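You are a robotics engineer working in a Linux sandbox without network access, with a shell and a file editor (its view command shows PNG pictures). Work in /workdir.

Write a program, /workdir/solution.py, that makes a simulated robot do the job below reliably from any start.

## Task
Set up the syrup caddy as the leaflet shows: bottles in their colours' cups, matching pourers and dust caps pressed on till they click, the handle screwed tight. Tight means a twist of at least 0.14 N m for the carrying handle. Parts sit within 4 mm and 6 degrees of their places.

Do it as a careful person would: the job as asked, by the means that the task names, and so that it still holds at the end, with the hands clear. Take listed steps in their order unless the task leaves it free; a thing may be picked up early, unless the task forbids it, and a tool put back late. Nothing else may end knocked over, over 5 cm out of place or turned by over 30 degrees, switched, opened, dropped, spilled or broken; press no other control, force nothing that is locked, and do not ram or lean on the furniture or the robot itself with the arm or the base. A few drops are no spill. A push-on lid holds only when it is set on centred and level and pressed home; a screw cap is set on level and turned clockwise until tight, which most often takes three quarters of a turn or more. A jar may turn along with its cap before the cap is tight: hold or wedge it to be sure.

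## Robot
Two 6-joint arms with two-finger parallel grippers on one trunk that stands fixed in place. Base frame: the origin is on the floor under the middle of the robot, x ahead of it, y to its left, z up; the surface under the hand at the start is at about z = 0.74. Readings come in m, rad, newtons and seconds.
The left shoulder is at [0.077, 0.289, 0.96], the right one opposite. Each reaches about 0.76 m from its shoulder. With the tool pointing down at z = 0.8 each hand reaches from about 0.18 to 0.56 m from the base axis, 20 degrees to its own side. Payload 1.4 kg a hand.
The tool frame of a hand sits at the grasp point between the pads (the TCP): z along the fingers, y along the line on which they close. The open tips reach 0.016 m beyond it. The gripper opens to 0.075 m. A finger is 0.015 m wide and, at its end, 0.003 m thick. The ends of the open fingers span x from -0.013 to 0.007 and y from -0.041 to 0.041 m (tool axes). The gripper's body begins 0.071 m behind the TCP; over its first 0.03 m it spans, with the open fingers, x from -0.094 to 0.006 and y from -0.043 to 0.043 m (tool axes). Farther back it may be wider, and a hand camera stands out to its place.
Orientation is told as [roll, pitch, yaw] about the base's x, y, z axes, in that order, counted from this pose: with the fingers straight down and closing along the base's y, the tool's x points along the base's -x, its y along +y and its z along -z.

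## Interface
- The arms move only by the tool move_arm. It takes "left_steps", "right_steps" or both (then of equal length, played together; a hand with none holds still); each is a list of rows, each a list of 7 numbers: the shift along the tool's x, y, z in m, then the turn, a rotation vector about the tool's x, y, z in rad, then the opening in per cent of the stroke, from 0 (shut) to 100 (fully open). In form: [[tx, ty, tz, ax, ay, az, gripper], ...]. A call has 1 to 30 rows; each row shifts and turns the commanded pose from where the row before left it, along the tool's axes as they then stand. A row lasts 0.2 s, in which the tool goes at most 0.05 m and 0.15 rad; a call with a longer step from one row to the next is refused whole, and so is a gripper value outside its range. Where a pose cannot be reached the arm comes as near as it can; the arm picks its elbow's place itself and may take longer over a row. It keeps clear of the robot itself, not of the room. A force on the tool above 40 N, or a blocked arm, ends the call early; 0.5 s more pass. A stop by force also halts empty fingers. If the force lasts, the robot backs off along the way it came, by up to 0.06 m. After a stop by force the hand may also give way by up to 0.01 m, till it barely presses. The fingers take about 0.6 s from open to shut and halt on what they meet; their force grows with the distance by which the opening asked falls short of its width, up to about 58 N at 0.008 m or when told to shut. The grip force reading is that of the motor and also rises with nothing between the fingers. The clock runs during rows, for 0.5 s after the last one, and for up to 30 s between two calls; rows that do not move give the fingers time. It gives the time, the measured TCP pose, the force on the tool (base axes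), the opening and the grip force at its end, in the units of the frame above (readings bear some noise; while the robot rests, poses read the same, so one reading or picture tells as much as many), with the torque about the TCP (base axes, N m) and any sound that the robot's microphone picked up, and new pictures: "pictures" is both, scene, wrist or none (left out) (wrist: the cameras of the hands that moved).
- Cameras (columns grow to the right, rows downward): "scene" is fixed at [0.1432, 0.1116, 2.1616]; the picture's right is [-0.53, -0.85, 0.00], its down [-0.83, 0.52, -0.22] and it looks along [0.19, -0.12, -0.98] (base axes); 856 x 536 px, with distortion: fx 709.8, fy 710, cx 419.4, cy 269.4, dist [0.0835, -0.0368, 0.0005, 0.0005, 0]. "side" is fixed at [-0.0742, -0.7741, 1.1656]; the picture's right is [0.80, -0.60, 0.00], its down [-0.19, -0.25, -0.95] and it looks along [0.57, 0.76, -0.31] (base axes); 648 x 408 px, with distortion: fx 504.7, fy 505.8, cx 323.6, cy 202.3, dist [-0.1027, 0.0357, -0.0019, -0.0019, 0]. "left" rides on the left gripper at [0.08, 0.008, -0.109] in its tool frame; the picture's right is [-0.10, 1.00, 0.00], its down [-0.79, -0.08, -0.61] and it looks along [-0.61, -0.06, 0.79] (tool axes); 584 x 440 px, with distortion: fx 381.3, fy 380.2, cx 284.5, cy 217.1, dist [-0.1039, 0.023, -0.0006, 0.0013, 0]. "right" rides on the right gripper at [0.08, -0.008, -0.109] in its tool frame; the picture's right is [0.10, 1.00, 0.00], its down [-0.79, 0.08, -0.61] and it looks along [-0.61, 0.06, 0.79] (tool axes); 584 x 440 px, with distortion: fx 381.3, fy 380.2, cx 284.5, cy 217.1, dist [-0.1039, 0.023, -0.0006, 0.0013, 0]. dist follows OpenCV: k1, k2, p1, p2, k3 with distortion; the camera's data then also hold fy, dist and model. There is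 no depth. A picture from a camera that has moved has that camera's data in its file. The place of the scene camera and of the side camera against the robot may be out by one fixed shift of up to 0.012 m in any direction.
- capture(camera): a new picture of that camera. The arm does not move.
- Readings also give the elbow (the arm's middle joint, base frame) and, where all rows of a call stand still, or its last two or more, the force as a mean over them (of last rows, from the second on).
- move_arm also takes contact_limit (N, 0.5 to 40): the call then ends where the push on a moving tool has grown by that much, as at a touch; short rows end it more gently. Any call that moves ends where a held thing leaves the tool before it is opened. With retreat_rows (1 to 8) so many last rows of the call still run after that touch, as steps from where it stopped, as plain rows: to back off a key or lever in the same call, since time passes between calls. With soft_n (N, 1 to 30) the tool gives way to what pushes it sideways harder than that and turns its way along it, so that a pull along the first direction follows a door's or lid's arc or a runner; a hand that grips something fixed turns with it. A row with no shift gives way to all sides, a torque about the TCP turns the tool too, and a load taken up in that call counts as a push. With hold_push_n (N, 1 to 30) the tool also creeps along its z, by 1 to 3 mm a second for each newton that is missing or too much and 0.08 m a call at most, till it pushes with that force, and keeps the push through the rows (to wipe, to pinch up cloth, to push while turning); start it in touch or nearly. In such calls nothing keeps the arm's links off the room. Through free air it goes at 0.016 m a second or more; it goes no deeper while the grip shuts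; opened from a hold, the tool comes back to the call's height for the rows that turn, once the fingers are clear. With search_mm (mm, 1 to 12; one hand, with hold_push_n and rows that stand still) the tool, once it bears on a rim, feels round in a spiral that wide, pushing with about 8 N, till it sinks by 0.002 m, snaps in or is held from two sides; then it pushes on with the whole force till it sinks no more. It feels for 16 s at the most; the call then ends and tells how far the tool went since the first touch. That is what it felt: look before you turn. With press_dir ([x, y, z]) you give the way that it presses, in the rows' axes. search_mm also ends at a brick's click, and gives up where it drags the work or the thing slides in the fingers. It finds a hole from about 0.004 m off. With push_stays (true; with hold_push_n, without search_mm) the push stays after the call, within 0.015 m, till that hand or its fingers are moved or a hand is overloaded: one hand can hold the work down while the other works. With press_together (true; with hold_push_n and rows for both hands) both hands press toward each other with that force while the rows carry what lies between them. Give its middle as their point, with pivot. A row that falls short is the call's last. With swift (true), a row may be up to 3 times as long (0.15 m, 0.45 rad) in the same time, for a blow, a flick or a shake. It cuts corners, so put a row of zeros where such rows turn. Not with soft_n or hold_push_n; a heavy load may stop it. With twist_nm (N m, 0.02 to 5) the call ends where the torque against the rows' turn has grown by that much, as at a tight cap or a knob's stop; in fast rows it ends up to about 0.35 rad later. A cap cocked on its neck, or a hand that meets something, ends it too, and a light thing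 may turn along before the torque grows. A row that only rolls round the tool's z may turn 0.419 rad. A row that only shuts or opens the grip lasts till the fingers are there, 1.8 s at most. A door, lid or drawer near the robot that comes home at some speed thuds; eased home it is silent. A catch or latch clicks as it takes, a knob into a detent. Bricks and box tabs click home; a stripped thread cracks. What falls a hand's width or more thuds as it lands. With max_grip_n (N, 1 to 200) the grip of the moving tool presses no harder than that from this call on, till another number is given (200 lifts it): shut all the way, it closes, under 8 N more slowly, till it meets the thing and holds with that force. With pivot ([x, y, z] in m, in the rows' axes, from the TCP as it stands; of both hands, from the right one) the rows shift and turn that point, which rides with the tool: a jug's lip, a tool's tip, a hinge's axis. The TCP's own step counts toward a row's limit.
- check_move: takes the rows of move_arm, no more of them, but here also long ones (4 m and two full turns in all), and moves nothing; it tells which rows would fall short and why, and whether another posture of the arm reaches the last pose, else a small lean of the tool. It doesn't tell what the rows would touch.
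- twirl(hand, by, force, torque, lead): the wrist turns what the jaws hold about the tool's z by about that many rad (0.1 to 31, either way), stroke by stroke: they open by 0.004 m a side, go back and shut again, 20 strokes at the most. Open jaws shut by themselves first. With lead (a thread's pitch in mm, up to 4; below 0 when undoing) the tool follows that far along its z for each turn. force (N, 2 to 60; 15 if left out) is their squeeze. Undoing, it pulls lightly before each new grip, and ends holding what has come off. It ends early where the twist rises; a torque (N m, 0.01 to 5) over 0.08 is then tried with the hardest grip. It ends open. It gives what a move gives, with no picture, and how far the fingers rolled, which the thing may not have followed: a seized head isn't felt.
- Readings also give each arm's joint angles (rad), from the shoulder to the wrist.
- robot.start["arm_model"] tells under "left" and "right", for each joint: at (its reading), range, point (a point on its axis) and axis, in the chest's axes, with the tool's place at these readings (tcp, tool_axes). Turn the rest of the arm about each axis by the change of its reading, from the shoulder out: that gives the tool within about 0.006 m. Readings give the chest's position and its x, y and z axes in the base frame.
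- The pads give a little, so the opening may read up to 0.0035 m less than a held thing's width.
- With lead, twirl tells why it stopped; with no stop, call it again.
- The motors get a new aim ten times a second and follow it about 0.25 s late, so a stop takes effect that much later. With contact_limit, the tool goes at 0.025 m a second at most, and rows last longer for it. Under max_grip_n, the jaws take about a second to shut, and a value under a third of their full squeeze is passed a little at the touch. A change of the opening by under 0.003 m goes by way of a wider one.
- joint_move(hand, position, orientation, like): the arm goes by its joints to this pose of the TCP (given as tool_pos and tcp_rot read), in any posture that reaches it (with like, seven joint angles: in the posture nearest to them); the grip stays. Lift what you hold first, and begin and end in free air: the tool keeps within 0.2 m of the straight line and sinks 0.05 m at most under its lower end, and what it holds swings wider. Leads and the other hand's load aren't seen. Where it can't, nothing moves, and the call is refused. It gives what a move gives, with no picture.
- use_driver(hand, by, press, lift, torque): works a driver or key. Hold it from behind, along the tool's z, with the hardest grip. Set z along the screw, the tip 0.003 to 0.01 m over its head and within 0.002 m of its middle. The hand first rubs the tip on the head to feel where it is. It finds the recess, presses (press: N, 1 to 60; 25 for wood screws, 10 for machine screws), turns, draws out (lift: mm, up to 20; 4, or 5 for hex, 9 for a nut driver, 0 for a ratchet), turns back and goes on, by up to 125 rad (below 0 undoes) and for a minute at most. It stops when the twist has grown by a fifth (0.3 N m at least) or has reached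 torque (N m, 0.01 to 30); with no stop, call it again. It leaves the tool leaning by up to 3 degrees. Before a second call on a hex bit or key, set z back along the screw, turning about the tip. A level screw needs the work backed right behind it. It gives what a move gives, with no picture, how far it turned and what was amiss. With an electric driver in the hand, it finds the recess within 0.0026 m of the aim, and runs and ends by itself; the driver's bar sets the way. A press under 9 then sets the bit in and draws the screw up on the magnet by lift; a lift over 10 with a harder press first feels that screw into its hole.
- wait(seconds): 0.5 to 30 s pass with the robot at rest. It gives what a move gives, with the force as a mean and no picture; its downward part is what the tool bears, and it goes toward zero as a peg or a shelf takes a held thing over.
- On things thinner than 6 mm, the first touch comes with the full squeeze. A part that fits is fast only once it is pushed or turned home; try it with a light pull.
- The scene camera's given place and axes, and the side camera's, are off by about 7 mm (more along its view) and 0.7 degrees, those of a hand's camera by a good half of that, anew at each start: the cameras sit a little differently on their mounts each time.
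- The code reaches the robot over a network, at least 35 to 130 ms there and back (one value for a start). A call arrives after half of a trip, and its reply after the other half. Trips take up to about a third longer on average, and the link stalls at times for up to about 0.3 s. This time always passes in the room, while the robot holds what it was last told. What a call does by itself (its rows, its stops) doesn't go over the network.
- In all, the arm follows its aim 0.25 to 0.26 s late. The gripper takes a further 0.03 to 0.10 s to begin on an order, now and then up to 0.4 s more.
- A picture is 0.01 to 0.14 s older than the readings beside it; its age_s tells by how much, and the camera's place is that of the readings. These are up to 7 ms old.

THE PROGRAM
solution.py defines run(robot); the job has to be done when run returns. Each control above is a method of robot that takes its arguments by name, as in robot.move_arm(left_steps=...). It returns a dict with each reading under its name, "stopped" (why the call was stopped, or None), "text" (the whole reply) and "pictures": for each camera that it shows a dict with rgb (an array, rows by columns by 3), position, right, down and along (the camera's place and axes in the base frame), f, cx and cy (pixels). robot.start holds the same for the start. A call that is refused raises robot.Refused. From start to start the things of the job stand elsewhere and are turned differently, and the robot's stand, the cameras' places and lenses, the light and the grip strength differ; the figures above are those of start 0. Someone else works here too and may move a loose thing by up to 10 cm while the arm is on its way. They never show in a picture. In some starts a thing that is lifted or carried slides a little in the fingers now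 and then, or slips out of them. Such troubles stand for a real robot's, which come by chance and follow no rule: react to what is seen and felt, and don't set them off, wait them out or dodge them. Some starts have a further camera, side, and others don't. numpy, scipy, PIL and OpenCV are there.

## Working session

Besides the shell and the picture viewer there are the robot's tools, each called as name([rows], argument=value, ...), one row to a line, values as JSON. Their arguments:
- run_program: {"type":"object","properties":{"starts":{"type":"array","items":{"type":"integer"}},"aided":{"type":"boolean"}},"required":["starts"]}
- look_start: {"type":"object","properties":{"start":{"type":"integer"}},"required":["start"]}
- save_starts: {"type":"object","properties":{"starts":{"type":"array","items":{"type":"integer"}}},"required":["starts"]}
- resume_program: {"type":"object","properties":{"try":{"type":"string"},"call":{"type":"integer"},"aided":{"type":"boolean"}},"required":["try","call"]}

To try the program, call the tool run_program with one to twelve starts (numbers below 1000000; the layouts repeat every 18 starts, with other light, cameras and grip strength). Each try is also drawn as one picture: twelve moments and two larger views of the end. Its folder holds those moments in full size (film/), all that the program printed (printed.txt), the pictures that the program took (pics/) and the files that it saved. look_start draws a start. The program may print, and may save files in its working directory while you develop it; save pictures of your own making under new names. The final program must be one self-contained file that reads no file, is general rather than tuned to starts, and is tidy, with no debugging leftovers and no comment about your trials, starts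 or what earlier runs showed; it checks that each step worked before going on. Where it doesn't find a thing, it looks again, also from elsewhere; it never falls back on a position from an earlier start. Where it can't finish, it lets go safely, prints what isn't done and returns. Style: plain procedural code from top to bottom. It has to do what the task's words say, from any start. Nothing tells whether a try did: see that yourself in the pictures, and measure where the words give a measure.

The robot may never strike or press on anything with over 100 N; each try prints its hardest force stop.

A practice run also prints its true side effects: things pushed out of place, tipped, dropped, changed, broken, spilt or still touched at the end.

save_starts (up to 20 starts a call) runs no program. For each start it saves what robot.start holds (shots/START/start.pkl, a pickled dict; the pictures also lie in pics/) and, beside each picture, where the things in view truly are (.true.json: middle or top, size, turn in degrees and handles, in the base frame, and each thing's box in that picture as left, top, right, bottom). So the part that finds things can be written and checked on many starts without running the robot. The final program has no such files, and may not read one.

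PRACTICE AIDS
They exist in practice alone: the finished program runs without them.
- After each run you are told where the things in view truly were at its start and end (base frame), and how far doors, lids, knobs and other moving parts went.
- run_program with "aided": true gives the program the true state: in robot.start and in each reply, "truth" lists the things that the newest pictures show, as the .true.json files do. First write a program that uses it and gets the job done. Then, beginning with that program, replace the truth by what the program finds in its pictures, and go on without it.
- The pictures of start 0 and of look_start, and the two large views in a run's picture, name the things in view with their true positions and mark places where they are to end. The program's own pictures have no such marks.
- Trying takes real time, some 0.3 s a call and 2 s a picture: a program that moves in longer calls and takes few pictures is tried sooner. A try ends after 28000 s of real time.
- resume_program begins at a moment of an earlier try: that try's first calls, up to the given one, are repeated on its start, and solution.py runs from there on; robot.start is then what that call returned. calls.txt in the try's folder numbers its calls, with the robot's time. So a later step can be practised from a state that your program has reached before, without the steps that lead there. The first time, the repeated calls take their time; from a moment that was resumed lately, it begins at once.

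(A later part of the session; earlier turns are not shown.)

```bash
cd /workdir && sed -n 1,300p src/b_vision.py
```

```text
# ---------------------------------------------------------------- pictures

def camera_pose(picture):
    return frame(picture["position"], squared([picture["right"], picture["down"], picture["along"]]))


def make_view(camera, picture):
    """A picture with its colour cast taken out, and its lens."""
    rgb = picture["rgb"].astype(np.float32)
    some = rgb[::4, ::4].reshape(-1, 3)
    top = some.max(1)
    grey = some[(top > np.median(top)) & (top < 250) & (some.min(1) > 0.65 * top)]
    if len(grey) > 50:
        rgb /= np.median(grey / grey.mean(1, keepdims=True), 0)
    return {"camera": camera + " camera", "rgb": rgb, "maps": {},
            "hsv": cv2.cvtColor(cv2.GaussianBlur(rgb, (0, 0), 0.7), cv2.COLOR_RGB2HSV),
            "focal": np.array([picture["f"], picture.get("fy", picture["f"])]),
            "middle": np.array([picture["cx"], picture["cy"]]),
            "lens": np.array(picture.get("dist", np.zeros(5)), float)}


def paint_map(view, paint):
    """For each pixel, from 0 to 1, how much it looks like this paint."""
    if paint not in view["maps"]:
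        low, high, least = PAINTS[paint]
        hue, saturation, value = cv2.split(view["hsv"])
        inside = (high - low) / 2 - abs((hue - (high + low) / 2 + 180) % 360 - 180)
        if paint == "knob":
            inside = np.minimum(inside, 30 * (0.6 - value / np.percentile(value, 80)))
        view["maps"][paint] = (np.clip(0.5 + inside / 6, 0, 1) * np.clip(0.5 + (saturation - least) / 0.2, 0, 1)
                               * np.clip((value * saturation - 4) / 8, 0, 1)).astype(np.float32)
    return view["maps"][paint]


def project(view, points):
    seen = carry(inverse(pose_of(view["camera"])), points)
    depth = np.maximum(seen[..., 2], 0.01)
    x, y = seen[..., 0] / depth, seen[..., 1] / depth
    k1, k2, p1, p2, k3 = view["lens"]
    r = np.minimum(x * x + y * y, 1.5)
    k = 1 + r * (k1 + r * (k2 + r * k3)) + 2 * np.clip(p1 * y + p2 * x, -0.1, 0.1)
    return np.stack([x * k + p2 * r, y * k + p1 * r], -1) * view["focal"] + view["middle"]


def pixel_rates(view, points):
    """For each point, the 2 x 3 change of its pixel with its place."""
    steps = project(view, points[:, None] + 0.01 * MM * np.eye(3)) - project(view, points)[:, None]
    return steps.transpose(0, 2, 1) / (0.01 * MM)


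def sample(image, pixels):
    """The image's values at a table (rows by columns by 2) of pixels; zero outside of it."""
    pixels = np.clip(pixels, -10, 5000).astype(np.float32)
    return cv2.remap(image, pixels[..., 0], pixels[..., 1], cv2.INTER_LINEAR)


def hand_pieces(hand, opening):
    """The hand as convex pieces of eight corners each, in tool axes."""
    def box(xs, ys, zs):
        return np.array([[x, y, z] for z in zs for y in ys for x in xs]) * MM

    pieces = []
    for side in (-1, 1):
        inner = side * opening / MM / 2
        sections = [box([front, 7], [inner, inner + side * thick], [z]) for z, front, thick in FINGER]
        pieces += [np.vstack(pair) for pair in zip(sections, sections[1:])]
    half = max(43, opening / MM / 2 + 26)
    pieces += [box([-94, 8], [-half, half], [-75, -64]), box([-94, 8], [-43, 43], [-98, -75]),
               box([-76, -12], [-31, 31], [-230, -98])]
    lens = NODE[hand + " camera"]["pose"][:3, 3]
    return pieces + [box([-95, 0], [-6, 6], [-20, 0]) + lens, box([-12, 22], [-14, 14], [-24, 12]) + lens]


def open_sight(view):
    """1 where neither the robot nor the picture's border is in the way."""
    height, width = view["rgb"].shape[:2]
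    free = np.zeros((height, width), np.uint8)
    free[2:-2, 2:-2] = 1
    eye = inverse(pose_of(view["camera"]))
    for hand, arm in ARM.items():
        pieces = [carry(pose_of(hand), piece) for piece in hand_pieces(hand, arm["opening"])]
        if view["camera"] == hand + " camera":
            pieces = pieces[:-2]
        for piece in pieces:
            if carry(eye, piece)[:, 2].max() > 0.02:
                corners = np.clip(project(view, piece), -9000, 9000).round().astype(np.int32)
                cv2.fillConvexPoly(free, cv2.convexHull(corners), 0)
    return cv2.erode(free, np.ones((5, 5), np.uint8)).astype(np.float32)


# ---------------------------------------------------------------- outlines

def profile_edges(profile, eye, spacing):
    """Where a turned profile shows an edge from the eye's place.

    Gives runs of radius, height, angle, the edge's direction (out, up, round), the direction
    away from its paint (out, up) and that paint.
    """
    corners = np.array([point[:2] for point in profile]) * MM
    paints = [None] + [point[2] for point in profile[:-1]] + [None]
    along = np.vstack([[0, 0], unit(np.diff(corners, axis=0)), [0, 0]])
    away, bearing = np.hypot(eye[0], eye[1]), np.arctan2(eye[1], eye[0])
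    runs = []
    for k, (radius, height) in enumerate(corners):
        (out0, up0), (out1, up1) = along[k], along[k + 1]
        if radius > 0:
            angles = np.linspace(-np.pi, np.pi, int(max(10, 2 * np.pi * radius / spacing)), endpoint=False)
            before = up0 * (away * np.cos(angles) - radius) - out0 * (eye[2] - height) > 0
            after = up1 * (away * np.cos(angles) - radius) - out1 * (eye[2] - height) > 0
            bulges = out0 * up1 - up0 * out1 >= 0
            for mine, other, side in ((before, after, 0), (after, before, 1)):
                paint = paints[k + side]
                border = paint != "plain" and paints[k + 1 - side] == "plain"
                shown = angles[mine & np.where(other, border, bulges)] + bearing
                runs.append((radius, height, shown, (0, 0, 1), along[k + side] * (1 - 2 * side), paint))
        if up1 > 0.2:
            grazing = (radius + out1 * (eye[2] - height) / up1) / max(away, MM)
            count = int(np.linalg.norm(corners[k + 1] - corners[k]) / spacing)
            if abs(grazing) < 1 and count:
                line = corners[k] + np.outer((np.arange(count) + 0.5) / count, corners[k + 1] - corners[k])
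                for side in (-1, 1):
                    shown = np.full(count, bearing + side * np.arccos(grazing))
                    runs.append((line[:, 0], line[:, 1], shown, (out1, up1, 0), (up1, -out1), paints[k + 1]))
    return [edge for edge in runs if len(edge[2]) and edge[5] not in (None, "glass")]


def blocked(profile, eye, points):
    """Which points a turned profile hides from the eye, all in the profile's own frame."""
    corners = np.array([point[:2] for point in profile]) * MM
    rays = points - eye
    a, b, c = (rays[:, :2] ** 2).sum(1), rays[:, :2] @ eye[:2], eye[:2] @ eye[:2]
    near = np.flatnonzero(c - b * b / np.maximum(a, 1e-12) < corners[:, 0].max() ** 2)
    a, b, rise = a[near, None], b[near, None], rays[near, 2:]
    (radius, height), (out, up) = corners[:-1].T, np.diff(corners, axis=0).T
    wide = up * radius + out * (eye[2] - height)
    qa, qb, qc = up ** 2 * a - (out * rise) ** 2 + 1e-30, up ** 2 * b - wide * out * rise, up ** 2 * c - wide ** 2
    square = qb * qb - qa * qc
    end = 1 - MM / np.linalg.norm(rays[near], axis=1, keepdims=True)
    hidden = np.zeros(len(points), bool)
    for sign in (-1, 1):
        t = np.clip((-qb + sign * np.sqrt(np.maximum(square, 0))) / qa, -1, 2)
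        wider, higher = np.sqrt(np.maximum(a * t * t + 2 * b * t + c, 0)) - radius, eye[2] + t * rise - height
        share, aside = np.array([wider * out + higher * up, wider * up - higher * out]) / (out ** 2 + up ** 2)
        hidden[near] |= ((abs(aside) < 1e-3) & (t > 0) & (t < end) & (share >= 0) & (share <= 1)).any(1)
    return hidden


def in_sight(view, points, owners):
    """Which points of some things are in the picture with nothing in front of them."""
    camera, free, owners = pose_of(view["camera"]), open_sight(view), np.broadcast_to(owners, len(points))
    cell = np.clip(project(view, points).round().astype(int), 0, np.array(free.shape[::-1]) - 1)
    shown = (free[cell[:, 1], cell[:, 0]] > 0) & ((points - camera[:3, 3]) @ camera[:3, 2] > 0.04)
    for name in things():
        back = inverse(pose_of(name))
        for profile in SHAPES[NODE[name]["kind"]]:
            tried = shown & ((owners != name) | (profile[0][2] != "glass"))
            shown[tried] = ~blocked(profile, carry(back, camera[:3, 3]), carry(back, points[tried]))
        if NODE[name]["parent"] in ("rack", "sleeve"):
            shown &= (owners != name) | (points[:, 2] > TABLE + RACK_SIZE[2] - MM)
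    return shown


def outlines(view, names=None):
    """The edge points of the things that should show in a view, as a table of columns."""
    camera = pose_of(view["camera"])
    parts = [(np.zeros((0, 3)),) * 3 + (np.zeros(0, str),) * 2]
    for name in names or things():
        pose, node = pose_of(name), NODE[name]
        if node["kind"] == "bottle" and view["camera"] == "scene camera":
            continue  # From that far its bands run together.
        eye = carry(inverse(pose), camera[:3, 3])
        for profile in SHAPES[node["kind"]]:
            distance = np.linalg.norm(eye - UP * np.clip(eye[2], 0, profile[-1][1] * MM))
            spacing = 4 * distance / view["focal"][0]
            for radius, height, angles, along, away, paint in profile_edges(profile, eye, spacing):
                out = np.c_[np.cos(angles), np.sin(angles)] @ pose[:3, :2].T
                about = np.c_[-np.sin(angles), np.cos(angles)] @ pose[:3, :2].T
                axis = pose[:3, 2]
                parts.append((pose[:3, 3] + (out.T * radius).T + np.outer(height, axis),
                              along[0] * out + along[1] * axis + along[2] * about, away[0] * out + away[1] * axis,
                              np.full(len(out), paint.replace("own", node["colour"])), np.full(len(out), name)))
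    point, along, away, paint, owner = (np.concatenate(column) for column in zip(*parts))
    shown = in_sight(view, point, owner)
    rates = pixel_rates(view, point[shown])
    normal = unit(np.einsum("nij,nj->ni", rates, along[shown])) @ [[0, 1], [-1, 0]]
    normal *= np.sign(np.einsum("ni,nij,nj->n", normal, rates, away[shown]))[:, None]
    pull = np.einsum("ni,nij->nj", normal, rates)
    return {"pixel": project(view, point[shown]), "normal": normal, "paint": paint[shown], "owner": owner[shown],
            "point": point[shown], "rate": np.hstack([pull, np.cross(point[shown], pull)]),
            "coloured": np.isin(paint[shown], list(PAINTS))}


def find_edges(view, edges, reach):
    """How far along its normal each edge point's match lies, and whether it has one."""
    steps = np.arange(-reach - 4, reach + 4.1, 0.5)
    lines = edges["pixel"][:, None] + edges["normal"][:, None] * steps[:, None]
    change = 2 * np.linalg.norm(gaussian_filter1d(sample(view["rgb"], lines), 1.2, axis=1, order=1), axis=2)
    strength = change / 20
    for paint in set(edges["paint"]) & set(PAINTS):
        mine = edges["paint"] == paint
        strength[mine] = -7.5 * gaussian_filter1d(sample(paint_map(view, paint), lines[mine]), 3, axis=1, order=1)
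    each = np.arange(len(lines))
    rough = np.argmax(strength * np.exp(-0.5 * (steps / reach) ** 2) * (abs(steps) <= reach), 1)
    best = np.argmax(change * np.exp(-0.5 * ((steps - steps[rough, None]) / 2) ** 4), 1).clip(1, len(steps) - 2)
    low, peak, high = (change[each, best + k] for k in (-1, 0, 1))
    fine = np.clip(0.25 * (low - high) / np.minimum(low - 2 * peak + high, -1e-6), -0.5, 0.5)
    return steps[best] + fine, strength[each, rough] > 0.35


def find_shift(view, edges, chosen, spread):
    """The shift in the picture that best lays some coloured outlines on their paints."""
    stride = max(2.0, spread / 8)
    steps = np.arange(-np.ceil(3 * spread / stride), np.ceil(3 * spread / stride) + 1) * stride
    shifts = np.stack(np.meshgrid(steps, steps), -1).reshape(-1, 1, 2)
    chosen = np.flatnonzero(chosen)
    chosen, score = chosen[::1 + len(chosen) // 400], 0
    for paint in set(edges["paint"][chosen]):
        mine = chosen[edges["paint"][chosen] == paint]
        soft = cv2.GaussianBlur(paint_map(view, paint), (0, 0), stride)
        for side in (-1, 1):
            probes = edges["pixel"][mine] + side * 1.5 * stride * edges["normal"][mine]
            score = score - side * sample(soft, probes + shifts).sum(1) / len(chosen)
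    return shifts[np.argmax(score - 0.01 * (shifts[:, 0] ** 2).sum(1) / spread ** 2), 0]


def evidence(view, edges, misses, weights):
    """What the edges' misses tell about the filter's error terms.

    Each thing's outline may be a little shifted or swollen as a whole without that counting.
    """
    size, camera = len(FILTER["cov"]), motion_of(view["camera"])
    information, pull = np.zeros((size, size)), np.zeros(size)
    for name in set(edges["owner"][weights > 0]):
        mine = edges["owner"] == name
        table = np.c_[edges["rate"][mine], misses[mine], edges["normal"][mine], np.ones(mine.sum())]
        sums = table.T @ (table * weights[mine, None])
        sums = sums[:7, :7] - sums[:7, 7:] @ np.linalg.solve(sums[7:, 7:] + np.eye(3) / 0.35 ** 2, sums[7:, :7])
        moves = motion_of(name) - camera
        information += moves.T @ sums[:6, :6] @ moves
        pull += moves.T @ sums[:6, 6]
    return information, pull


def pixel_spread(view, edges, cov):
    """How unsure each edge point's place in the picture is."""
    spread, camera = np.zeros(len(edges["owner"])), motion_of(view["camera"])
    for name in set(edges["owner"]):
        mine, moves = edges["owner"] == name, motion_of(name) - camera
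        spread[mine] = np.sqrt(abs((edges["rate"][mine] @ (moves @ cov @ moves.T) * edges["rate"][mine]).sum(1)))
    return spread


def match(view):
    """Refines the filter with a view. Gives, for each thing in sight, the share of its outline found."""
    done, cov, support = np.zeros(len(FILTER["cov"])), FILTER["cov"], {}
    for together in (True, False):
        edges = outlines(view)
        spread = pixel_spread(view, edges, cov)
        bearer = {name: [link for link in lineage(name) if link not in ARM][-1] for name in things()}
        held = np.array([lineage(name)[-1] in ARM for name in edges["owner"]], bool)
        groups = held if together else np.array([bearer[name] for name in edges["owner"]])
        misses, weights = np.zeros(len(spread)), np.zeros(len(spread))
        for group in set(groups[edges["coloured"]]):
            mine = (groups == group) & edges["coloured"]
            doubt = np.percentile(spread[mine], 50 if together else 90)
            if mine.sum() > 10 and (doubt > 3 or done.any()):
                misses[mine] = edges["normal"][mine] @ find_shift(view, edges, mine, np.clip(doubt, 3, 45))
                weights[mine] = 1 / mine.sum() / (9 if together else 2)
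        if weights.any():
            done, cov = weigh_in(*evidence(view, edges, misses, weights), done)
    for reach in (9, 6, 4, 2.5, 2.5):
        edges = outlines(view)
        if not len(edges["owner"]):
            break
        misses, found = find_edges(view, edges, reach)
        found &= edges["coloured"] | (reach < 5)
        weights = found / (1 + (3 * misses / reach) ** 2) / (reach / 2.5) ** 2
        refracted = np.char.endswith(edges["paint"], "syrup")
        weights[refracted | (edges["paint"] == "knob")] *= 0.03
        support = {}
        for name in set(edges["owner"]):
            mine = edges["owner"] == name
            told = mine & edges["coloured"] & ~refracted
            told = told if told.sum() >= 8 else mine
            if told.sum() >= 8:
                support[name] = np.mean((found & (abs(misses) < 0.6 * reach))[told])
            if support.get(name, 0) < 0.3 and reach < 5:
                weights[mine] = 0
        done, cov = weigh_in(*evidence(view, edges, misses, weights), done)
    FILTER["cov"] = cov
    return support


def find_slide(view, name):
    """Moves a held part down its axis to where the edges across that axis fit best."""
    held, slides, scores = NODE[name]["pose"], np.arange(-3, 38, 1.5) * MM, []
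    for slide in slides:
        NODE[name]["pose"] = held @ frame(-slide * UP)
```

```bash
cd /workdir && sed -n 300,600p src/b_vision.py
```

```text
        NODE[name]["pose"] = held @ frame(-slide * UP)
        edges = outlines(view, [name])
        weights = (unit(edges["rate"][:, :3]) @ pose_of(name)[:3, 2]) ** 2 * np.isin(edges["paint"], COLOURS + ["knob"])
        misses, found = find_edges(view, edges, 5) if weights.any() else (0, 0)
        scores.append(np.sum(weights * found / (1 + (misses / 2) ** 2)) / (weights.sum() + 2) - 3 * abs(slide))
    note("   slide", round(slides[np.argmax(scores)] * 1e3, 1), "".join(str(int(np.clip(x * 10, 0, 9))) for x in scores))  # dbg
    NODE[name]["pose"] = held @ frame(-slides[np.argmax(scores)] * (max(scores) > 0.2) * UP)


def match_rod(view, empty=None):
    """Refines the filter with the two edges of the handle's rod. Tells whether they were clear.

    A view from the same place without the rod, if given, takes the background out.
    """
    pose, eye = pose_of("handle"), place_of(view["camera"])
    heights = np.arange(15, 170, 3) * MM
    axis, aside = carry(pose, np.outer(heights, UP)), unit(np.cross(pose[:3, 3] - eye, pose[:3, 2]))
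    step, radius = 0.2 * MM, SHAPES["handle"][0][3][0] * MM
    shown = np.all([in_sight(view, axis + side * (radius + MM) * aside, "handle") for side in (-1, 1)], 0)
    if shown.sum() < 12:
        return False
    heights, axis = heights[shown], axis[shown]
    behind = 0 if empty is None else empty["rgb"] * np.median(view["rgb"] / (empty["rgb"] + 1e-3))
    strip = sample(view["rgb"] - behind, project(view, axis[:, None] + np.arange(-200, 201)[:, None] * step * aside))
    change = np.linalg.norm(gaussian_filter1d(gaussian_filter1d(strip, 2, axis=1, order=1), 0.7, axis=0), axis=2)
    change = change / (change + 6)
    ends = np.stack(np.meshgrid(np.arange(-130, 131), np.arange(-90, 91)), -1).reshape(-1, 2)
    share = (heights - heights[0]) / np.ptp(heights)
    middles = 200 + ends @ [1 - share, share]

    def along(image, side):
        return image[np.arange(len(axis)), (middles + side * radius / step).round().astype(int)].mean(1)

    score = np.sqrt(along(change, -1) * along(change, 1))
    if empty is not None:
        new = cv2.erode(np.linalg.norm(strip, axis=2), np.ones((1, 9)))
        score *= 2 * along(cv2.blur(new / (new + 30), (50, 1)), 0)
    best = np.argmax(score)
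    rival = score[abs((ends - ends[best]).mean(1)) * step > 2.5 * MM].max()
    note("rod", view["camera"], (ends[best] * step * 1e3).round(1), (heights[[0, -1]] * 1e3).round(), round(score[best], 2), round(rival, 2))  # dbg
    if score[best] < 1.15 * rival + 0.02:
        return False
    moves = motion_of("handle") - motion_of(view["camera"])
    tell([np.r_[aside, np.cross(point, aside)] @ moves for point in axis[[0, -1]]], ends[best] * step, 0.25 * MM)
    return True


def match_fingertips(views, hand):
    """Finds where a hand's camera sits from the fingertips, which stay dark in views of changing backgrounds."""
    pose, view, lightest = pose_of(hand), views[-1], np.max([view["rgb"] for view in views], (0, 3))
    tips = carry(pose, [(FINGERTIP + [0, ARM[hand]["opening"] / 2, 0]) * [1, side, 1] for side in (-1, 1)])
    expected, seen = project(view, tips), []
    for pixel, ahead in zip(expected, unit(pixel_rates(view, tips) @ pose[:3, 2])):
        left, top = (pixel - 35).astype(int)
        patch = cv2.resize(lightest[top:top + 70, left:left + 70], None, fx=4, fy=4, interpolation=cv2.INTER_CUBIC)
        dark, light = np.percentile(patch, [2, 60])
        count, labels, stats, _ = cv2.connectedComponentsWithStats((patch < (dark + light) / 2).astype(np.uint8))
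        if count < 2 or dark > 0.65 * light:
            return
        finger = (np.argwhere(labels == 1 + np.argmax(stats[1:, 4]))[:, ::-1] + 0.5) / 4 - 0.5 + [left, top]
        seen.append(finger[finger @ ahead > (finger @ ahead).max() - 3].mean(0))
    span, wanted = seen[1] - seen[0], expected[1] - expected[0]
    if unit(span) @ unit(wanted) < np.cos(1.5 * DEG) or abs(np.linalg.norm(span) / np.linalg.norm(wanted) - 1) > 0.14:
        return
    done = np.zeros(len(FILTER["cov"]))
    for _ in range(3):
        pull = pixel_rates(view, tips).reshape(4, 3)
        rates = np.hstack([pull, np.cross(tips.repeat(2, 0), pull)]) @ (motion_of(hand) - motion_of(view["camera"]))
        misses = (seen - project(view, tips)).ravel()
        done, cov = weigh_in(rates.T @ rates / 0.6 ** 2, rates.T @ misses / 0.6 ** 2, done)
        tips, pose = carry(pose_of(hand) @ inverse(pose), tips), pose_of(hand)
    FILTER["cov"] = cov
    note("tips True")  # dbg


# ---------------------------------------------------------------- searching the table

GRID_STEP = 3 * MM
GRID = np.stack(np.meshgrid(np.arange(0.2, 0.86, GRID_STEP), np.arange(-0.68, 0.68, GRID_STEP), TABLE,
                            indexing="ij"), -1)[:, :, 0]
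# What shows of a part from above: its paint, and a ring's radius and height in mm.
MARKS = {"cup": ("own", 25, 18), "bottle": ("own syrup", 15, 75), "pourer": ("own", 11, 28), "cap": ("own", 5, 16)}


def plan_view(view, paints, height):
    """Where on the grid over the table any of some paints shows at a height."""
    pixels = project(view, GRID + height * UP)
    return cv2.blur(np.max([sample(paint_map(view, paint), pixels) for paint in paints], 0), (2, 2), anchor=(0, 0))


def find_pattern(layers, yaws, allowed=1):
    """The pose on the table at which layers of (plan view, weight, points) score best, and that score."""
    best = (-np.inf, None)
    for yaw in yaws:
        score = np.zeros(GRID.shape[:2], np.float32)
        for plan, weight, points in layers:
            padded = np.pad(plan * np.float32(weight / len(points)), 70)
            for row, column, _ in (np.array(points) @ turn(yaw * UP).T / GRID_STEP + 70).astype(int):
                score += padded[row:row + score.shape[0], column:column + score.shape[1]]
        score = score * allowed
        cell = np.unravel_index(np.argmax(score), score.shape)
        if score[cell] > best[0]:
            best = (score[cell], frame(GRID[cell], turn(yaw * UP)))
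    return best[1], best[0]


def circle(radius, count, middle=(0, 0, 0)):
    return [middle + radius * heading(2 * np.pi * k / count) for k in range(count)]


def tell_colours(view, rings):
    """Gives each of five rings of points its own colour, and how plain the least plain one was."""
    pixels = project(view, np.array(rings))
    scores = np.array([sample(paint_map(view, colour), pixels).mean(1) for colour in COLOURS]).T
    places, colours = linear_sum_assignment(-scores)
    return [COLOURS[k] for k in colours], scores[places, colours].min()


def find_caddy(view):
    cups = circle(CUP_CIRCLE, 5)
    rings = [circle(25 * MM, 10, cup) for cup in cups]
    coloured = plan_view(view, COLOURS, 40 * MM)
    pose, score = find_pattern([(coloured, 1, np.vstack(rings)), (coloured, -0.5, circle(15 * MM, 5)),
                                (plan_view(view, ["wood"], 22 * MM), 0.5, circle(-85 * MM, 5))],
                               np.arange(0, 72, 3) * DEG)
    colours, plain = tell_colours(view, [carry(raised(pose, 40 * MM), ring) for ring in rings])
    note("caddy", round(score, 2), colours, round(plain, 2))  # dbg
    if score < 0.8 or plain < 0.3:
        return False
    add_node("caddy", None, pose, spread_of(15, 0, 0, 4), "caddy")
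    for cup, colour in zip(cups, colours):
        add_node(colour + " cup", "caddy", frame(cup + 22 * MM * UP), spread_of(), "cup", colour)
    return True


def rack_slot(kind, column):
    return np.array([(column - 2.5) * RACK_PITCH, RACK_ROWS.get(kind, RACK_ROWS["pourer"]), RACK_HEIGHTS[kind]])


def rack_layers(view):
    """The rack as a pattern: wood inside of its rim and none outside."""
    def rim(margin):
        long, wide, _ = RACK_SIZE / 2 + margin
        return ([[x, side * wide, 0] for x in np.linspace(-0.14, 0.14, 6) for side in (-1, 1)]
                + [[side * long, y, 0] for y in (-0.03, 0, 0.03) for side in (-1, 1)])

    wood = plan_view(view, ["wood"], RACK_SIZE[2])
    return [(wood, 1, rim(-8 * MM)), (wood, -1, rim(12 * MM))]


def find_rack(view):
    slots = [rack_slot(kind, column) for kind in RACK_ROWS for column in range(5)]
    layers = [(plan_view(view, COLOURS, 40 * MM), 1, slots)] + rack_layers(view)
    pose, score = find_pattern(layers, np.arange(0, 360, 2) * DEG)
    rows = {}
    for kind, radius, height in (("pourer", 11 * MM, 38 * MM), ("cap", 5 * MM, 46 * MM)):
        rings = [circle(radius, 12, rack_slot(kind, column)) for column in range(5)]
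        rows[kind] = tell_colours(view, carry(raised(pose, height - RACK_HEIGHTS[kind]), rings))
    note("rack", round(score, 2), rows)  # dbg
    if score < 0.9 or min(plain for _, plain in rows.values()) < 0.04:
        return False
    add_node("rack", None, pose, spread_of(15, 0, 0, 3), "rack")
    for kind, (colours, _) in rows.items():
        for column, colour in enumerate(colours):
            add_node(f"{colour} {kind}", "rack", frame(rack_slot(kind, column)), spread_of(0.7, 0, 0.2), kind, colour)
    add_node("sleeve", "rack", frame(rack_slot("sleeve", 5.09)), spread_of(1), "sleeve")
    add_node("handle", "sleeve", np.eye(4), spread_of(0.5, 0.5, 1), "handle")
    return True


def find_bottle(view, colour):
    allowed = np.linalg.norm(GRID - place_of("caddy"), axis=2) > CADDY_RADIUS + 10 * MM
    top, foot = plan_view(view, [colour + " syrup"], 80 * MM), plan_view(view, [colour + " syrup"], 18 * MM)
    pose, score = find_pattern([(top, 1, circle(13 * MM, 8) + circle(5 * MM, 4)), (foot, 0.25, circle(10 * MM, 6)),
                                (top, -1, circle(36 * MM, 12))], [0], allowed)
    note("bottle", colour, round(score, 2), pose[:2, 3].round(3))  # dbg
    if score > 0.6:
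        add_node(colour + " bottle", None, pose, spread_of(12), "bottle", colour)
    return score > 0.6


def find_again(view, bearer):
    """Looks for the caddy or the rack near its last place, by the parts that are on it now."""
    last, layers = pose_of(bearer), []
    marked = [name for name in riders(bearer) if NODE[name]["kind"] in MARKS]
    for name in marked:
        paint, radius, height = MARKS[NODE[name]["kind"]]
        middle = carry(inverse(last) @ pose_of(name), height * MM * UP)
        layers.append((plan_view(view, [paint.replace("own", NODE[name]["colour"])], middle[2]),
                       1 / max(5, len(marked)), circle(radius * MM, 8, middle)))
    if bearer == "rack":
        layers += rack_layers(view)
    yaws = np.arctan2(last[1, 0], last[0, 0]) + np.arange(-60, 61, 2) * DEG
    pose, score = find_pattern(layers, yaws, np.linalg.norm(GRID - last[:3, 3], axis=2) < 0.25)
    note("again", bearer, round(score, 2), (gap(last, pose) * 1e3).round())  # dbg
    if score > 0.33:
        add_node(bearer, None, pose, spread_of(8, 0, 0, 3))
    return score > 0.33


def find(view, name):
    if name.endswith("bottle"):
        return "caddy" in NODE and find_bottle(view, name.split()[0])
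    if name in NODE:
        return find_again(view, name)
    return find_caddy(view) if name == "caddy" else find_rack(view)


# ---------------------------------------------------------------- searching for a part that fell

# The middle of each part's colour along its axis, and how high that axis is when the part lies, in mm.
LYING = {"bottle": (48, 22.3), "pourer": (25, 12.6), "cap": (12, 7.9)}


def floor_under(place):
    """What a part would fall onto at a place (None is the table), and the height of its top."""
    if all(abs(carry(inverse(pose_of("rack")), place))[:2] < RACK_SIZE[:2] / 2):
        return "rack", TABLE + RACK_SIZE[2]
    if np.linalg.norm((place - place_of("caddy"))[:2]) < CADDY_RADIUS:
        return "caddy", TABLE + 22 * MM
    return None, TABLE


def on_floor(place):
    return frame(np.r_[place[:2], floor_under(place)[1]])


def patches(view, name, near):
    """Where a part's colour shows with no other part to account for it, the nearest to a place first."""
    colour, grid = NODE[name]["colour"], GRID + 20 * MM * UP
    shown = paint_map(view, MARKS[NODE[name]["kind"]][0].replace("own", colour)) * open_sight(view)
    for other in things():
        if other != name and NODE[other]["colour"] == colour:
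            corners = project(view, carry(pose_of(other), skin(other) * [1.3, 1.3, 1.1]))
            cv2.fillConvexPoly(shown, cv2.convexHull(corners.round().astype(np.int32)), 0)
    width = round(2 * LYING[NODE[name]["kind"]][1] * MM / GRID_STEP) | 1
    plan = (sample(shown, project(view, grid)) > 0.6).astype(np.uint8)
    plan = cv2.morphologyEx(cv2.medianBlur(plan, 3), cv2.MORPH_CLOSE, np.ones((width, width)))
    _, _, stats, middles = cv2.connectedComponentsWithStats(plan)
    places = [grid[0, 0] + GRID_STEP * np.array([row, column, 0])
              for (column, row), area in zip(middles[1:], stats[1:, 4]) if 0.15 < area / width ** 2 < 8]
    return sorted(places, key=lambda place: np.linalg.norm(place - near))


def resting_poses(view, name, patch):
    """Ways in which a part could stand or lie so that its colour shows at a patch, each as parent and pose."""
    middle, radius = np.array(LYING[NODE[name]["kind"]]) * MM
    eye = place_of(view["camera"])
    lying = [(turn(yaw * DEG * UP) @ turn([0, np.pi / 2, 0]), radius) for yaw in range(0, 360, 15)]
    for parent in (None, "rack", "caddy"):
        floor = floor_under(place_of(parent))[1]
        for axes, height in [(np.eye(3), middle)] + lying:
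            place = eye + (patch - eye) * (floor + height - eye[2]) / (patch[2] - eye[2])
            if floor_under(place)[0] == parent:
                yield parent, inverse(pose_of(parent)) @ frame(place, axes) @ frame(-middle * UP)


def lay_on(view, name, parent, pose):
    """Fits one part alone to a view, from a first guess. Gives the share of its outline found, its parent and pose."""
    NODE[name].update(parent=parent, pose=pose)
    middle = frame(carry(pose_of(name), LYING[NODE[name]["kind"]][0] * MM * UP))
    ways = adjoint(middle) * spread_of(8, 1, 6, 12)
    for reach in (20, 14, 9, 6, 4, 2.5, 2.5):
        edges = outlines(view, [name])
        if len(edges["owner"]) < 10:
            return 0, parent, pose
        misses, found = find_edges(view, edges, reach)
        rates, weights = edges["rate"] @ ways, found / (reach ** 2 + 9 * misses ** 2)
        step = np.linalg.solve(rates.T * weights @ rates + np.eye(6), rates.T * weights @ misses)
        step = adjoint(inverse(pose_of(name))) @ ways @ step
        NODE[name]["pose"] = NODE[name]["pose"] @ frame(step[:3], turn(step[3:]))
    return np.sum(found / (1 + misses ** 2)) / (len(found) + 10), parent, NODE[name]["pose"]


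def find_resting(view, name, near):
    """Gives a fallen part the pose that fits a view best: back where it came from, on its seat or near a place."""
    guesses = [NODE[name]["home"], (base_of(name), frame((SEATS[NODE[name]["kind"]][1] + 2) * MM * UP))]
    for patch in patches(view, name, near)[:1]:
        guesses += resting_poses(view, name, patch)
    fits = [lay_on(view, name, *guess) for guess in guesses]
    note("resting", name, " ".join("%.0f" % (fit[0] * 100) for fit in fits))  # dbg
    add_node(name, *max(fits, key=lambda fit: fit[0])[1:], spread_of(2, 2, 5))
```

```bash
cd /workdir && cat src/c_motion.py src/e_job.py src/z_dev.py
```

```text
# ---------------------------------------------------------------- room to move

# The room wanted around a moving hand and its load.
ROOM = 18 * MM


def hull(hand, opening):
    """Points all over a hand, in tool axes."""
    points = []
    for piece in hand_pieces(hand, opening):
        block = piece.reshape(2, 2, 2, 3)
        for axis in range(3):
            near, far = np.moveaxis(block, axis, 0)
            block = np.linspace(near, far, 2 + int(abs(far - near).max() / (12 * MM)), axis=axis)
        points.append(block.reshape(-1, 3))
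    return np.vstack(points)


def skin(name):
    """Points all over a part, in its own frame."""
    return np.vstack([circle(radius, 12, height * UP) for radius, foot, top in SOLIDS[NODE[name]["kind"]]
                      for height in np.linspace(foot, top, 2 + int((top - foot) / 15))]) * MM


def obstacles(hand, spared=()):
    """The other hand and the things that this one doesn't hold, each as its kind and the inverse of its pose."""
    other, = set(HANDS) - {hand}
    around = [(NODE[name]["kind"], pose_of(name)) for name in things() if name not in [*spared, *riders(hand)]]
    around += [("hand", pose_of(other) @ frame([-44 * MM, 0, 0])), ("camera", pose_of(other + " camera"))]
    return [(kind, inverse(pose)) for kind, pose in around]


def clearance(points, around):
    """How near some points come to the table or to any obstacle, as far as that matters."""
    least = min(points[:, 2].min() - TABLE, 2 * ROOM)
    middle = points.mean(0)
    extent = np.linalg.norm(points - middle, axis=1).max()
    for kind, back in around:
        if kind not in ("rack", "caddy", "hand") and np.hypot(*carry(back, middle)[:2]) > extent + least + 30 * MM:
            continue
        local = carry(back, points)
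        if kind == "rack":
            outside = abs(local - UP * RACK_SIZE[2] / 2) - RACK_SIZE / 2
            least = min(least, (np.linalg.norm(np.maximum(outside, 0), axis=1) + np.minimum(outside.max(1), 0)).min())
        away = np.hypot(local[:, 0], local[:, 1])
        for radius, foot, top in SOLIDS[kind]:
            if away.min() - radius * MM < least:
                out, over = away - radius * MM, abs(local[:, 2] - (foot + top) * MM / 2) - (top - foot) * MM / 2
                least = min(least, np.where((out > 0) & (over > 0), np.hypot(out, over), np.maximum(out, over)).min())
    return least


def bearing_of(hand, place):
    away = place - ARM[hand]["points"][0]
    return np.arctan2(away[1], away[0])


def reachable(hand, pose):
    return solve_joints(hand, pose) is not None


def drawn_in(hand, pose):
    """The pose, moved toward the shoulder as far as the arm's reach asks for."""
    for _ in range(25):
        if reachable(hand, pose):
            break
        pose = frame(-10 * MM * heading(bearing_of(hand, pose[:3, 3]))) @ pose
    return pose


def short_of(hand, pose, back, up):
    """A pose within reach that lies so many mm back along the fingers and up from another."""
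    return drawn_in(hand, raised(pose @ frame(-back * MM * UP), up * MM))


def between(start, end, step):
    """Poses along the straight way, at most a step apart. A turn counts with a lever of 0.3 m."""
    way = gap(start, end)
    count = int(max(np.linalg.norm(way[:3]), 0.3 * np.linalg.norm(way[3:])) / step) + 1
    return [nudged(start, way * (k + 1) / count) for k in range(count)]


def plain_ways(hand, start, goal):
    """Ways to a goal, the lowest first: straight, over a height, or there also bent toward the shoulder."""
    yield [goal]
    for height in np.arange(max(start[2, 3], goal[2, 3]), TABLE + 0.46, 20 * MM):
        first, last = (drawn_in(hand, raised(pose, height - pose[2, 3])) for pose in (start, goal))
        yield [first, last, goal]
        for share in (0, 0.5, 1):
            bend = nudged(first, share * gap(first, last))
            yield [first, frame(-70 * MM * heading(bearing_of(hand, bend[:3, 3]))) @ bend, last, goal]


def plan_way(hand, goal):
    """Poses that lead to a goal past everything, with what the hand holds."""
    start, around = pose_of(hand), obstacles(hand)
    points = np.vstack([hull(hand, max(ARM[hand]["opening"], ARM[hand]["grip"]))]
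                       + [carry(inverse(start) @ pose_of(name), skin(name)) for name in riders(hand)])
    ends = [(pose[:3, 3], clearance(carry(pose, points), around)) for pose in (start, goal)]

    def better(best, way):
        """Of the best so far and another way, the one that lacks the lesser share of the room wanted."""
        lack, poses = 0, [pose for pair in zip([start] + way, way) for pose in between(*pair, 15 * MM)]
        for pose in poses:
            wanted = min([ROOM] + [room - 2 * MM + 0.1 * np.linalg.norm(pose[:3, 3] - end) for end, room in ends])
            lack = max(lack, (wanted - clearance(carry(pose, points), around)) / (max(wanted, 0) + 4 * MM))
            if lack > best[0] - 0.02:
                return best
        return (lack, way) if all(reachable(hand, pose) for pose in way + poses[3:]) else best

    best, chance = (np.inf, [goal]), np.random.default_rng(0)
    for way in plain_ways(hand, start, goal):
        best = better(best, way)
        if best[0] < 0.05:
            break
    for _ in range(300):
        if best[0] > 0.2:
            bends = [nudged(pose, chance.normal(size=6) * spread_of(15, 12, 0, 5)) for pose in best[1][:-1]]
            best = better(best, bends + [goal])
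    note("way", hand, round(best[0], 2), [p[:3, 3].round(3).tolist() for p in best[1]])  # dbg
    if best[0] > 0.6:
        raise Trouble(f"the {hand} hand has no free way")
    return best[1]


# ---------------------------------------------------------------- moving

def command(robot, hand, aims, step=10 * MM, **options):
    """Leads the commanded pose through some poses, a step to a row. Gives the replies' text."""
    arm, rows, text = ARM[hand], [], ""
    for aim in aims + [aims[-1]]:
        for pose in between(arm["aim"], aim, step):
            row = gap(arm["aim"], pose).reshape(2, 3) @ arm["aim"][:3, :3]
            rows.append(row.ravel().tolist() + [100 * arm["grip"] / STROKE])
            arm["aim"] = nudged(arm["aim"], gap(arm["aim"], pose))
    for first in range(0, len(rows), 30):
        reply = robot.move_arm(**{hand + "_steps": rows[first:first + 30]}, **options)
        take_readings(reply)
        text += reply["text"]
        if reply["stopped"] or "out of reach" in reply["text"]:
            arm["aim"] = arm["read"]
            raise Trouble(f"the {hand} arm stopped: {reply['stopped'] or 'out of reach'}")
    return text


def aim_for(hand, pose):
    """The pose to command for a true one, allowing for the joints' offsets and for the hand's load."""
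    joints, weight = solve_joints(hand, pose), sum(WEIGHTS.get(NODE[name]["kind"], 0) for name in riders(hand))
    if joints is None:
        raise Trouble(f"out of the {hand} arm's reach")
    return forward(hand, joints + weight * forward(hand, joints)[1][2] / JOINT_STIFFNESS)[0]


def move(robot, hand, poses, step=10 * MM, **options):
    return command(robot, hand, [aim_for(hand, pose) for pose in poses], step, **options)


def travel(robot, hand, goal):
    move(robot, hand, plan_way(hand, goal), 25 * MM if riders(hand) else 40 * MM)


def shift(robot, hand, way, about=None):
    """Moves the commanded pose by a shift and by a turn about some point."""
    pivot = frame(ARM[hand]["aim"][:3, 3] + (0 if about is None else about - place_of(hand)))
    return command(robot, hand, [nudged(pivot, way) @ inverse(pivot) @ ARM[hand]["aim"]], 5 * MM)


def settle(robot, hand, goal, point, tolerance):
    """Corrects what friction leaves over, till a point of the tool is where the goal has it."""
    for _ in range(7):
        miss = gap(pose_of(hand) @ frame(point), goal @ frame(point))
        if np.linalg.norm(miss * [1, 1, 0.5, 0.03, 0.03, 0.01]) < tolerance:
            break
        if np.linalg.norm(miss[:3]) > 15 * MM or np.linalg.norm(ARM[hand]["force"]) > 18:
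            raise Trouble(f"something holds the {hand} hand off")
        shift(robot, hand, 0.8 * miss, carry(pose_of(hand), point))
    note("settled", _, (miss * 1e3).round(1))  # dbg


def set_grip(robot, hand, opening, force=200):
    ARM[hand]["grip"] = opening
    return command(robot, hand, [ARM[hand]["aim"]], max_grip_n=force)


def park(robot, hand):
    goal = tool_pose([0.25, 0.42 * HANDS[hand], 1.03], 0, 20 * DEG)
    if len(between(pose_of(hand), goal, 30 * MM)) > 1:
        travel(robot, hand, goal)


# ---------------------------------------------------------------- the job

def check_load(robot, hand, name):
    """Keeps a part that is still held well, puts one back that has shifted, and notes one that is gone."""
    if grips(hand, name):
        move(robot, hand, [short_of(hand, pose_of(hand), 0, 30)], 5 * MM)
        try:
            sight(robot, hand, name, [hand])
        except Trouble:
            if name != "handle":
                put_down(robot, hand, name, *NODE[name]["home"])
    elif name == "handle":
        add_node(name, *NODE[name]["home"], spread_of(1, 1, 1))
    else:
        add_node(name, None, on_floor(place_of(name)), spread_of(20))
        NODE[name]["fallen"] = True


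def free_hands(robot):
    """Frees the hands of all that they don't hold well, and raises them."""
    take_readings(robot.wait(seconds=1))
    for hand, arm in ARM.items():
        for name in riders(hand):
            check_load(robot, hand, name)
        if arm["grip"] == 0 and not riders(hand):
            set_grip(robot, hand, min(STROKE, arm["opening"] + 35 * MM))
            move(robot, hand, [short_of(hand, pose_of(hand), 0, 30)], 5 * MM)
        if place_of(hand)[2] < TABLE + 0.14:
            travel(robot, hand, drawn_in(hand, raised(pose_of(hand), TABLE + 0.16 - place_of(hand)[2])))


def recover(robot):
    """Frees the hands and looks the table over anew."""
    free_hands(robot)
    survey(robot)
    for name in things():
        if NODE[name].get("fallen") and NODE[name]["parent"] not in HANDS and not is_done(name):
            find_fallen(robot, name)


def persist(robot, step, *details):
    """Does a step, and where it goes wrong tries it again."""
    checkpoint(f"{step.__name__} {details}")  # dbg
    for attempt in range(5):
        try:
            if attempt:
                recover(robot)
            return step(robot, *details)
        except (Trouble, robot.Refused) as trouble:
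            print("Setback:", trouble)
            note("TROUBLE", trouble); robot.capture(camera="scene")  # dbg
    raise Trouble("too many setbacks")


def set_up_caddy(robot):
    if "caddy" not in NODE:  # dbg
     persist(robot, survey)
     for hand in HANDS:
        persist(robot, calibrate, hand)
     persist(robot, survey)
    if not any(is_done(name) for name in NODE):  # dbg
     persist(robot, bring_caddy)
    while not all(is_done(colour + " bottle") for colour in COLOURS):
        persist(robot, fit_next_bottle)
    shoulder = ARM["right"]["points"][0]
    farthest_first = sorted(COLOURS, key=lambda colour: -np.linalg.norm(place_of(colour + " cup") - shoulder))
    for kind in ("pourer", "cap"):
        for colour in farthest_first:
            if is_done(f"{colour} {kind}"): continue  # dbg
            persist(robot, fit, f"{colour} {kind}")
    persist(robot, screw_handle)


def clear_away(robot):
    """Puts back what the hands still hold, and draws them clear."""
    free_hands(robot)
    for hand in HANDS:
        for name in riders(hand):
            put_down(robot, hand, name, *NODE[name]["home"])
        park(robot, hand)


def run(robot):
    begin(robot.start)
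    try:
        set_up_caddy(robot)
    except Trouble as trouble:
        print("Giving up:", trouble)
    try:
        persist(robot, clear_away)
    except Trouble:
        print("The hands are not drawn clear.")
    parts = [f"{colour} {kind}" for kind in ("bottle", "pourer", "cap") for colour in COLOURS] + ["handle"]
    undone = [name for name in parts if not is_done(name)]
    print("Not fitted: " + ", ".join(undone) if undone else "The caddy is set up.")


# ---------------------------------------------------------------- dev tail
import pickle as _pk, zlib as _zl, time as _tm, traceback as _tb, os as _os
np.set_printoptions(suppress=True, linewidth=220)
_D = {"n": 0, "truth": {}, "txt": None, "log": None, "pic": None}


def note(*a):
    if _D["txt"]:
        print(_D["n"], *a, file=_D["txt"], flush=True)


def _tname(n):
    return {'caddy': 'syrup caddy base'}.get(n, n.replace('bottle', 'syrup bottle').replace('cap', 'dust cap'))


def _state():
    return _zl.compress(_pk.dumps((ARM, NODE, FILTER)), 1)


def checkpoint(tag):
    note("CHECKPOINT", tag)
    open(f"cp_{_D['n']}.bin", "wb").write(_state())


def restore(path):
    for t, s in zip((ARM, NODE, FILTER), _pk.loads(_zl.decompress(open(path, "rb").read()))):
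        t.clear(); t.update(s)
    _D["n"] = int(path.split("_")[-1][:-4])


def vs_truth(*names):
    out = []
    for n in names:
        t = _D["truth"].get(_tname(n))
        if t and n in NODE:
            mid = {"caddy": 22, "bottle": 61, "pourer": 35, "cap": 12.4}[NODE[n]["kind"]]
            out.append(f"{n} true {(np.array(t['centre']) * 1e3).astype(int)} tilt {t['tilt']} est-true {((carry(pose_of(n), [0, 0, mid * MM]) - t['centre']) * 1e3).round(1)} est tilt {tilt(pose_of(n)) / DEG:.1f}")
    note("   TRUTH", " | ".join(out))


class _Log:
    def __init__(s, robot):
        s.r, s.start, s.Refused = robot, robot.start, robot.Refused
        _D["txt"], _D["log"] = open("notes.txt", "w"), open("log.pkl", "wb")
        _pk.dump(dict(n=0, name="start", out=robot.start), _D["log"])

    def __getattr__(s, name):
        fn = getattr(s.r, name)

        def g(**kw):
            out = fn(**kw)
            _D["n"] += 1
            o = dict(out)
            o["pictures"] = {c: {**p, "rgb": cv2.imencode(".png", p["rgb"])[1]} for c, p in out.get("pictures", {}).items()}
            if out.get("pictures"):
                _D["truth"] = {t["name"]: t for t in out.get("truth") or []}
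            _pk.dump(dict(n=_D["n"], name=name, kw=kw, out=o, aim={h: ARM[h].get("aim") for h in ARM},
                          state=_state() if out.get("pictures") else None), _D["log"])
            _D["log"].flush()
            extra = [l for l in out["text"].split("\n") if any(w in l.lower() for w in ("click", "thud", "crack", "sound", "heard", "stopped", "short"))]
            if extra or out.get("stopped"):
                note("   !!", out.get("stopped"), extra)
            return out
        return g


_match = match


def match(view, *a, **k):
    t = _tm.process_time()
    sup = _match(view, *a, **k)
    note("   look", view["camera"][:5], "%.1fs" % (_tm.process_time() - t), " ".join(f"{n[0] if ' ' in n else ''}{n.split()[-1][:3].capitalize()}{min(9, int(x * 10))}" for n, x in sorted(sup.items(), key=lambda p: p[0].split()[::-1])))
    return sup


_run = globals().get("run")


def run(robot):
    robot = _Log(robot)
    t = _tm.time()
    try:
        globals().get("experiment", _run)(robot)
    except Exception:
        note(_tb.format_exc())
        print(_tb.format_exc()[-120:])
    note("END real %.0f s cpu %.0f s" % (_tm.time() - t, _tm.process_time()))
```

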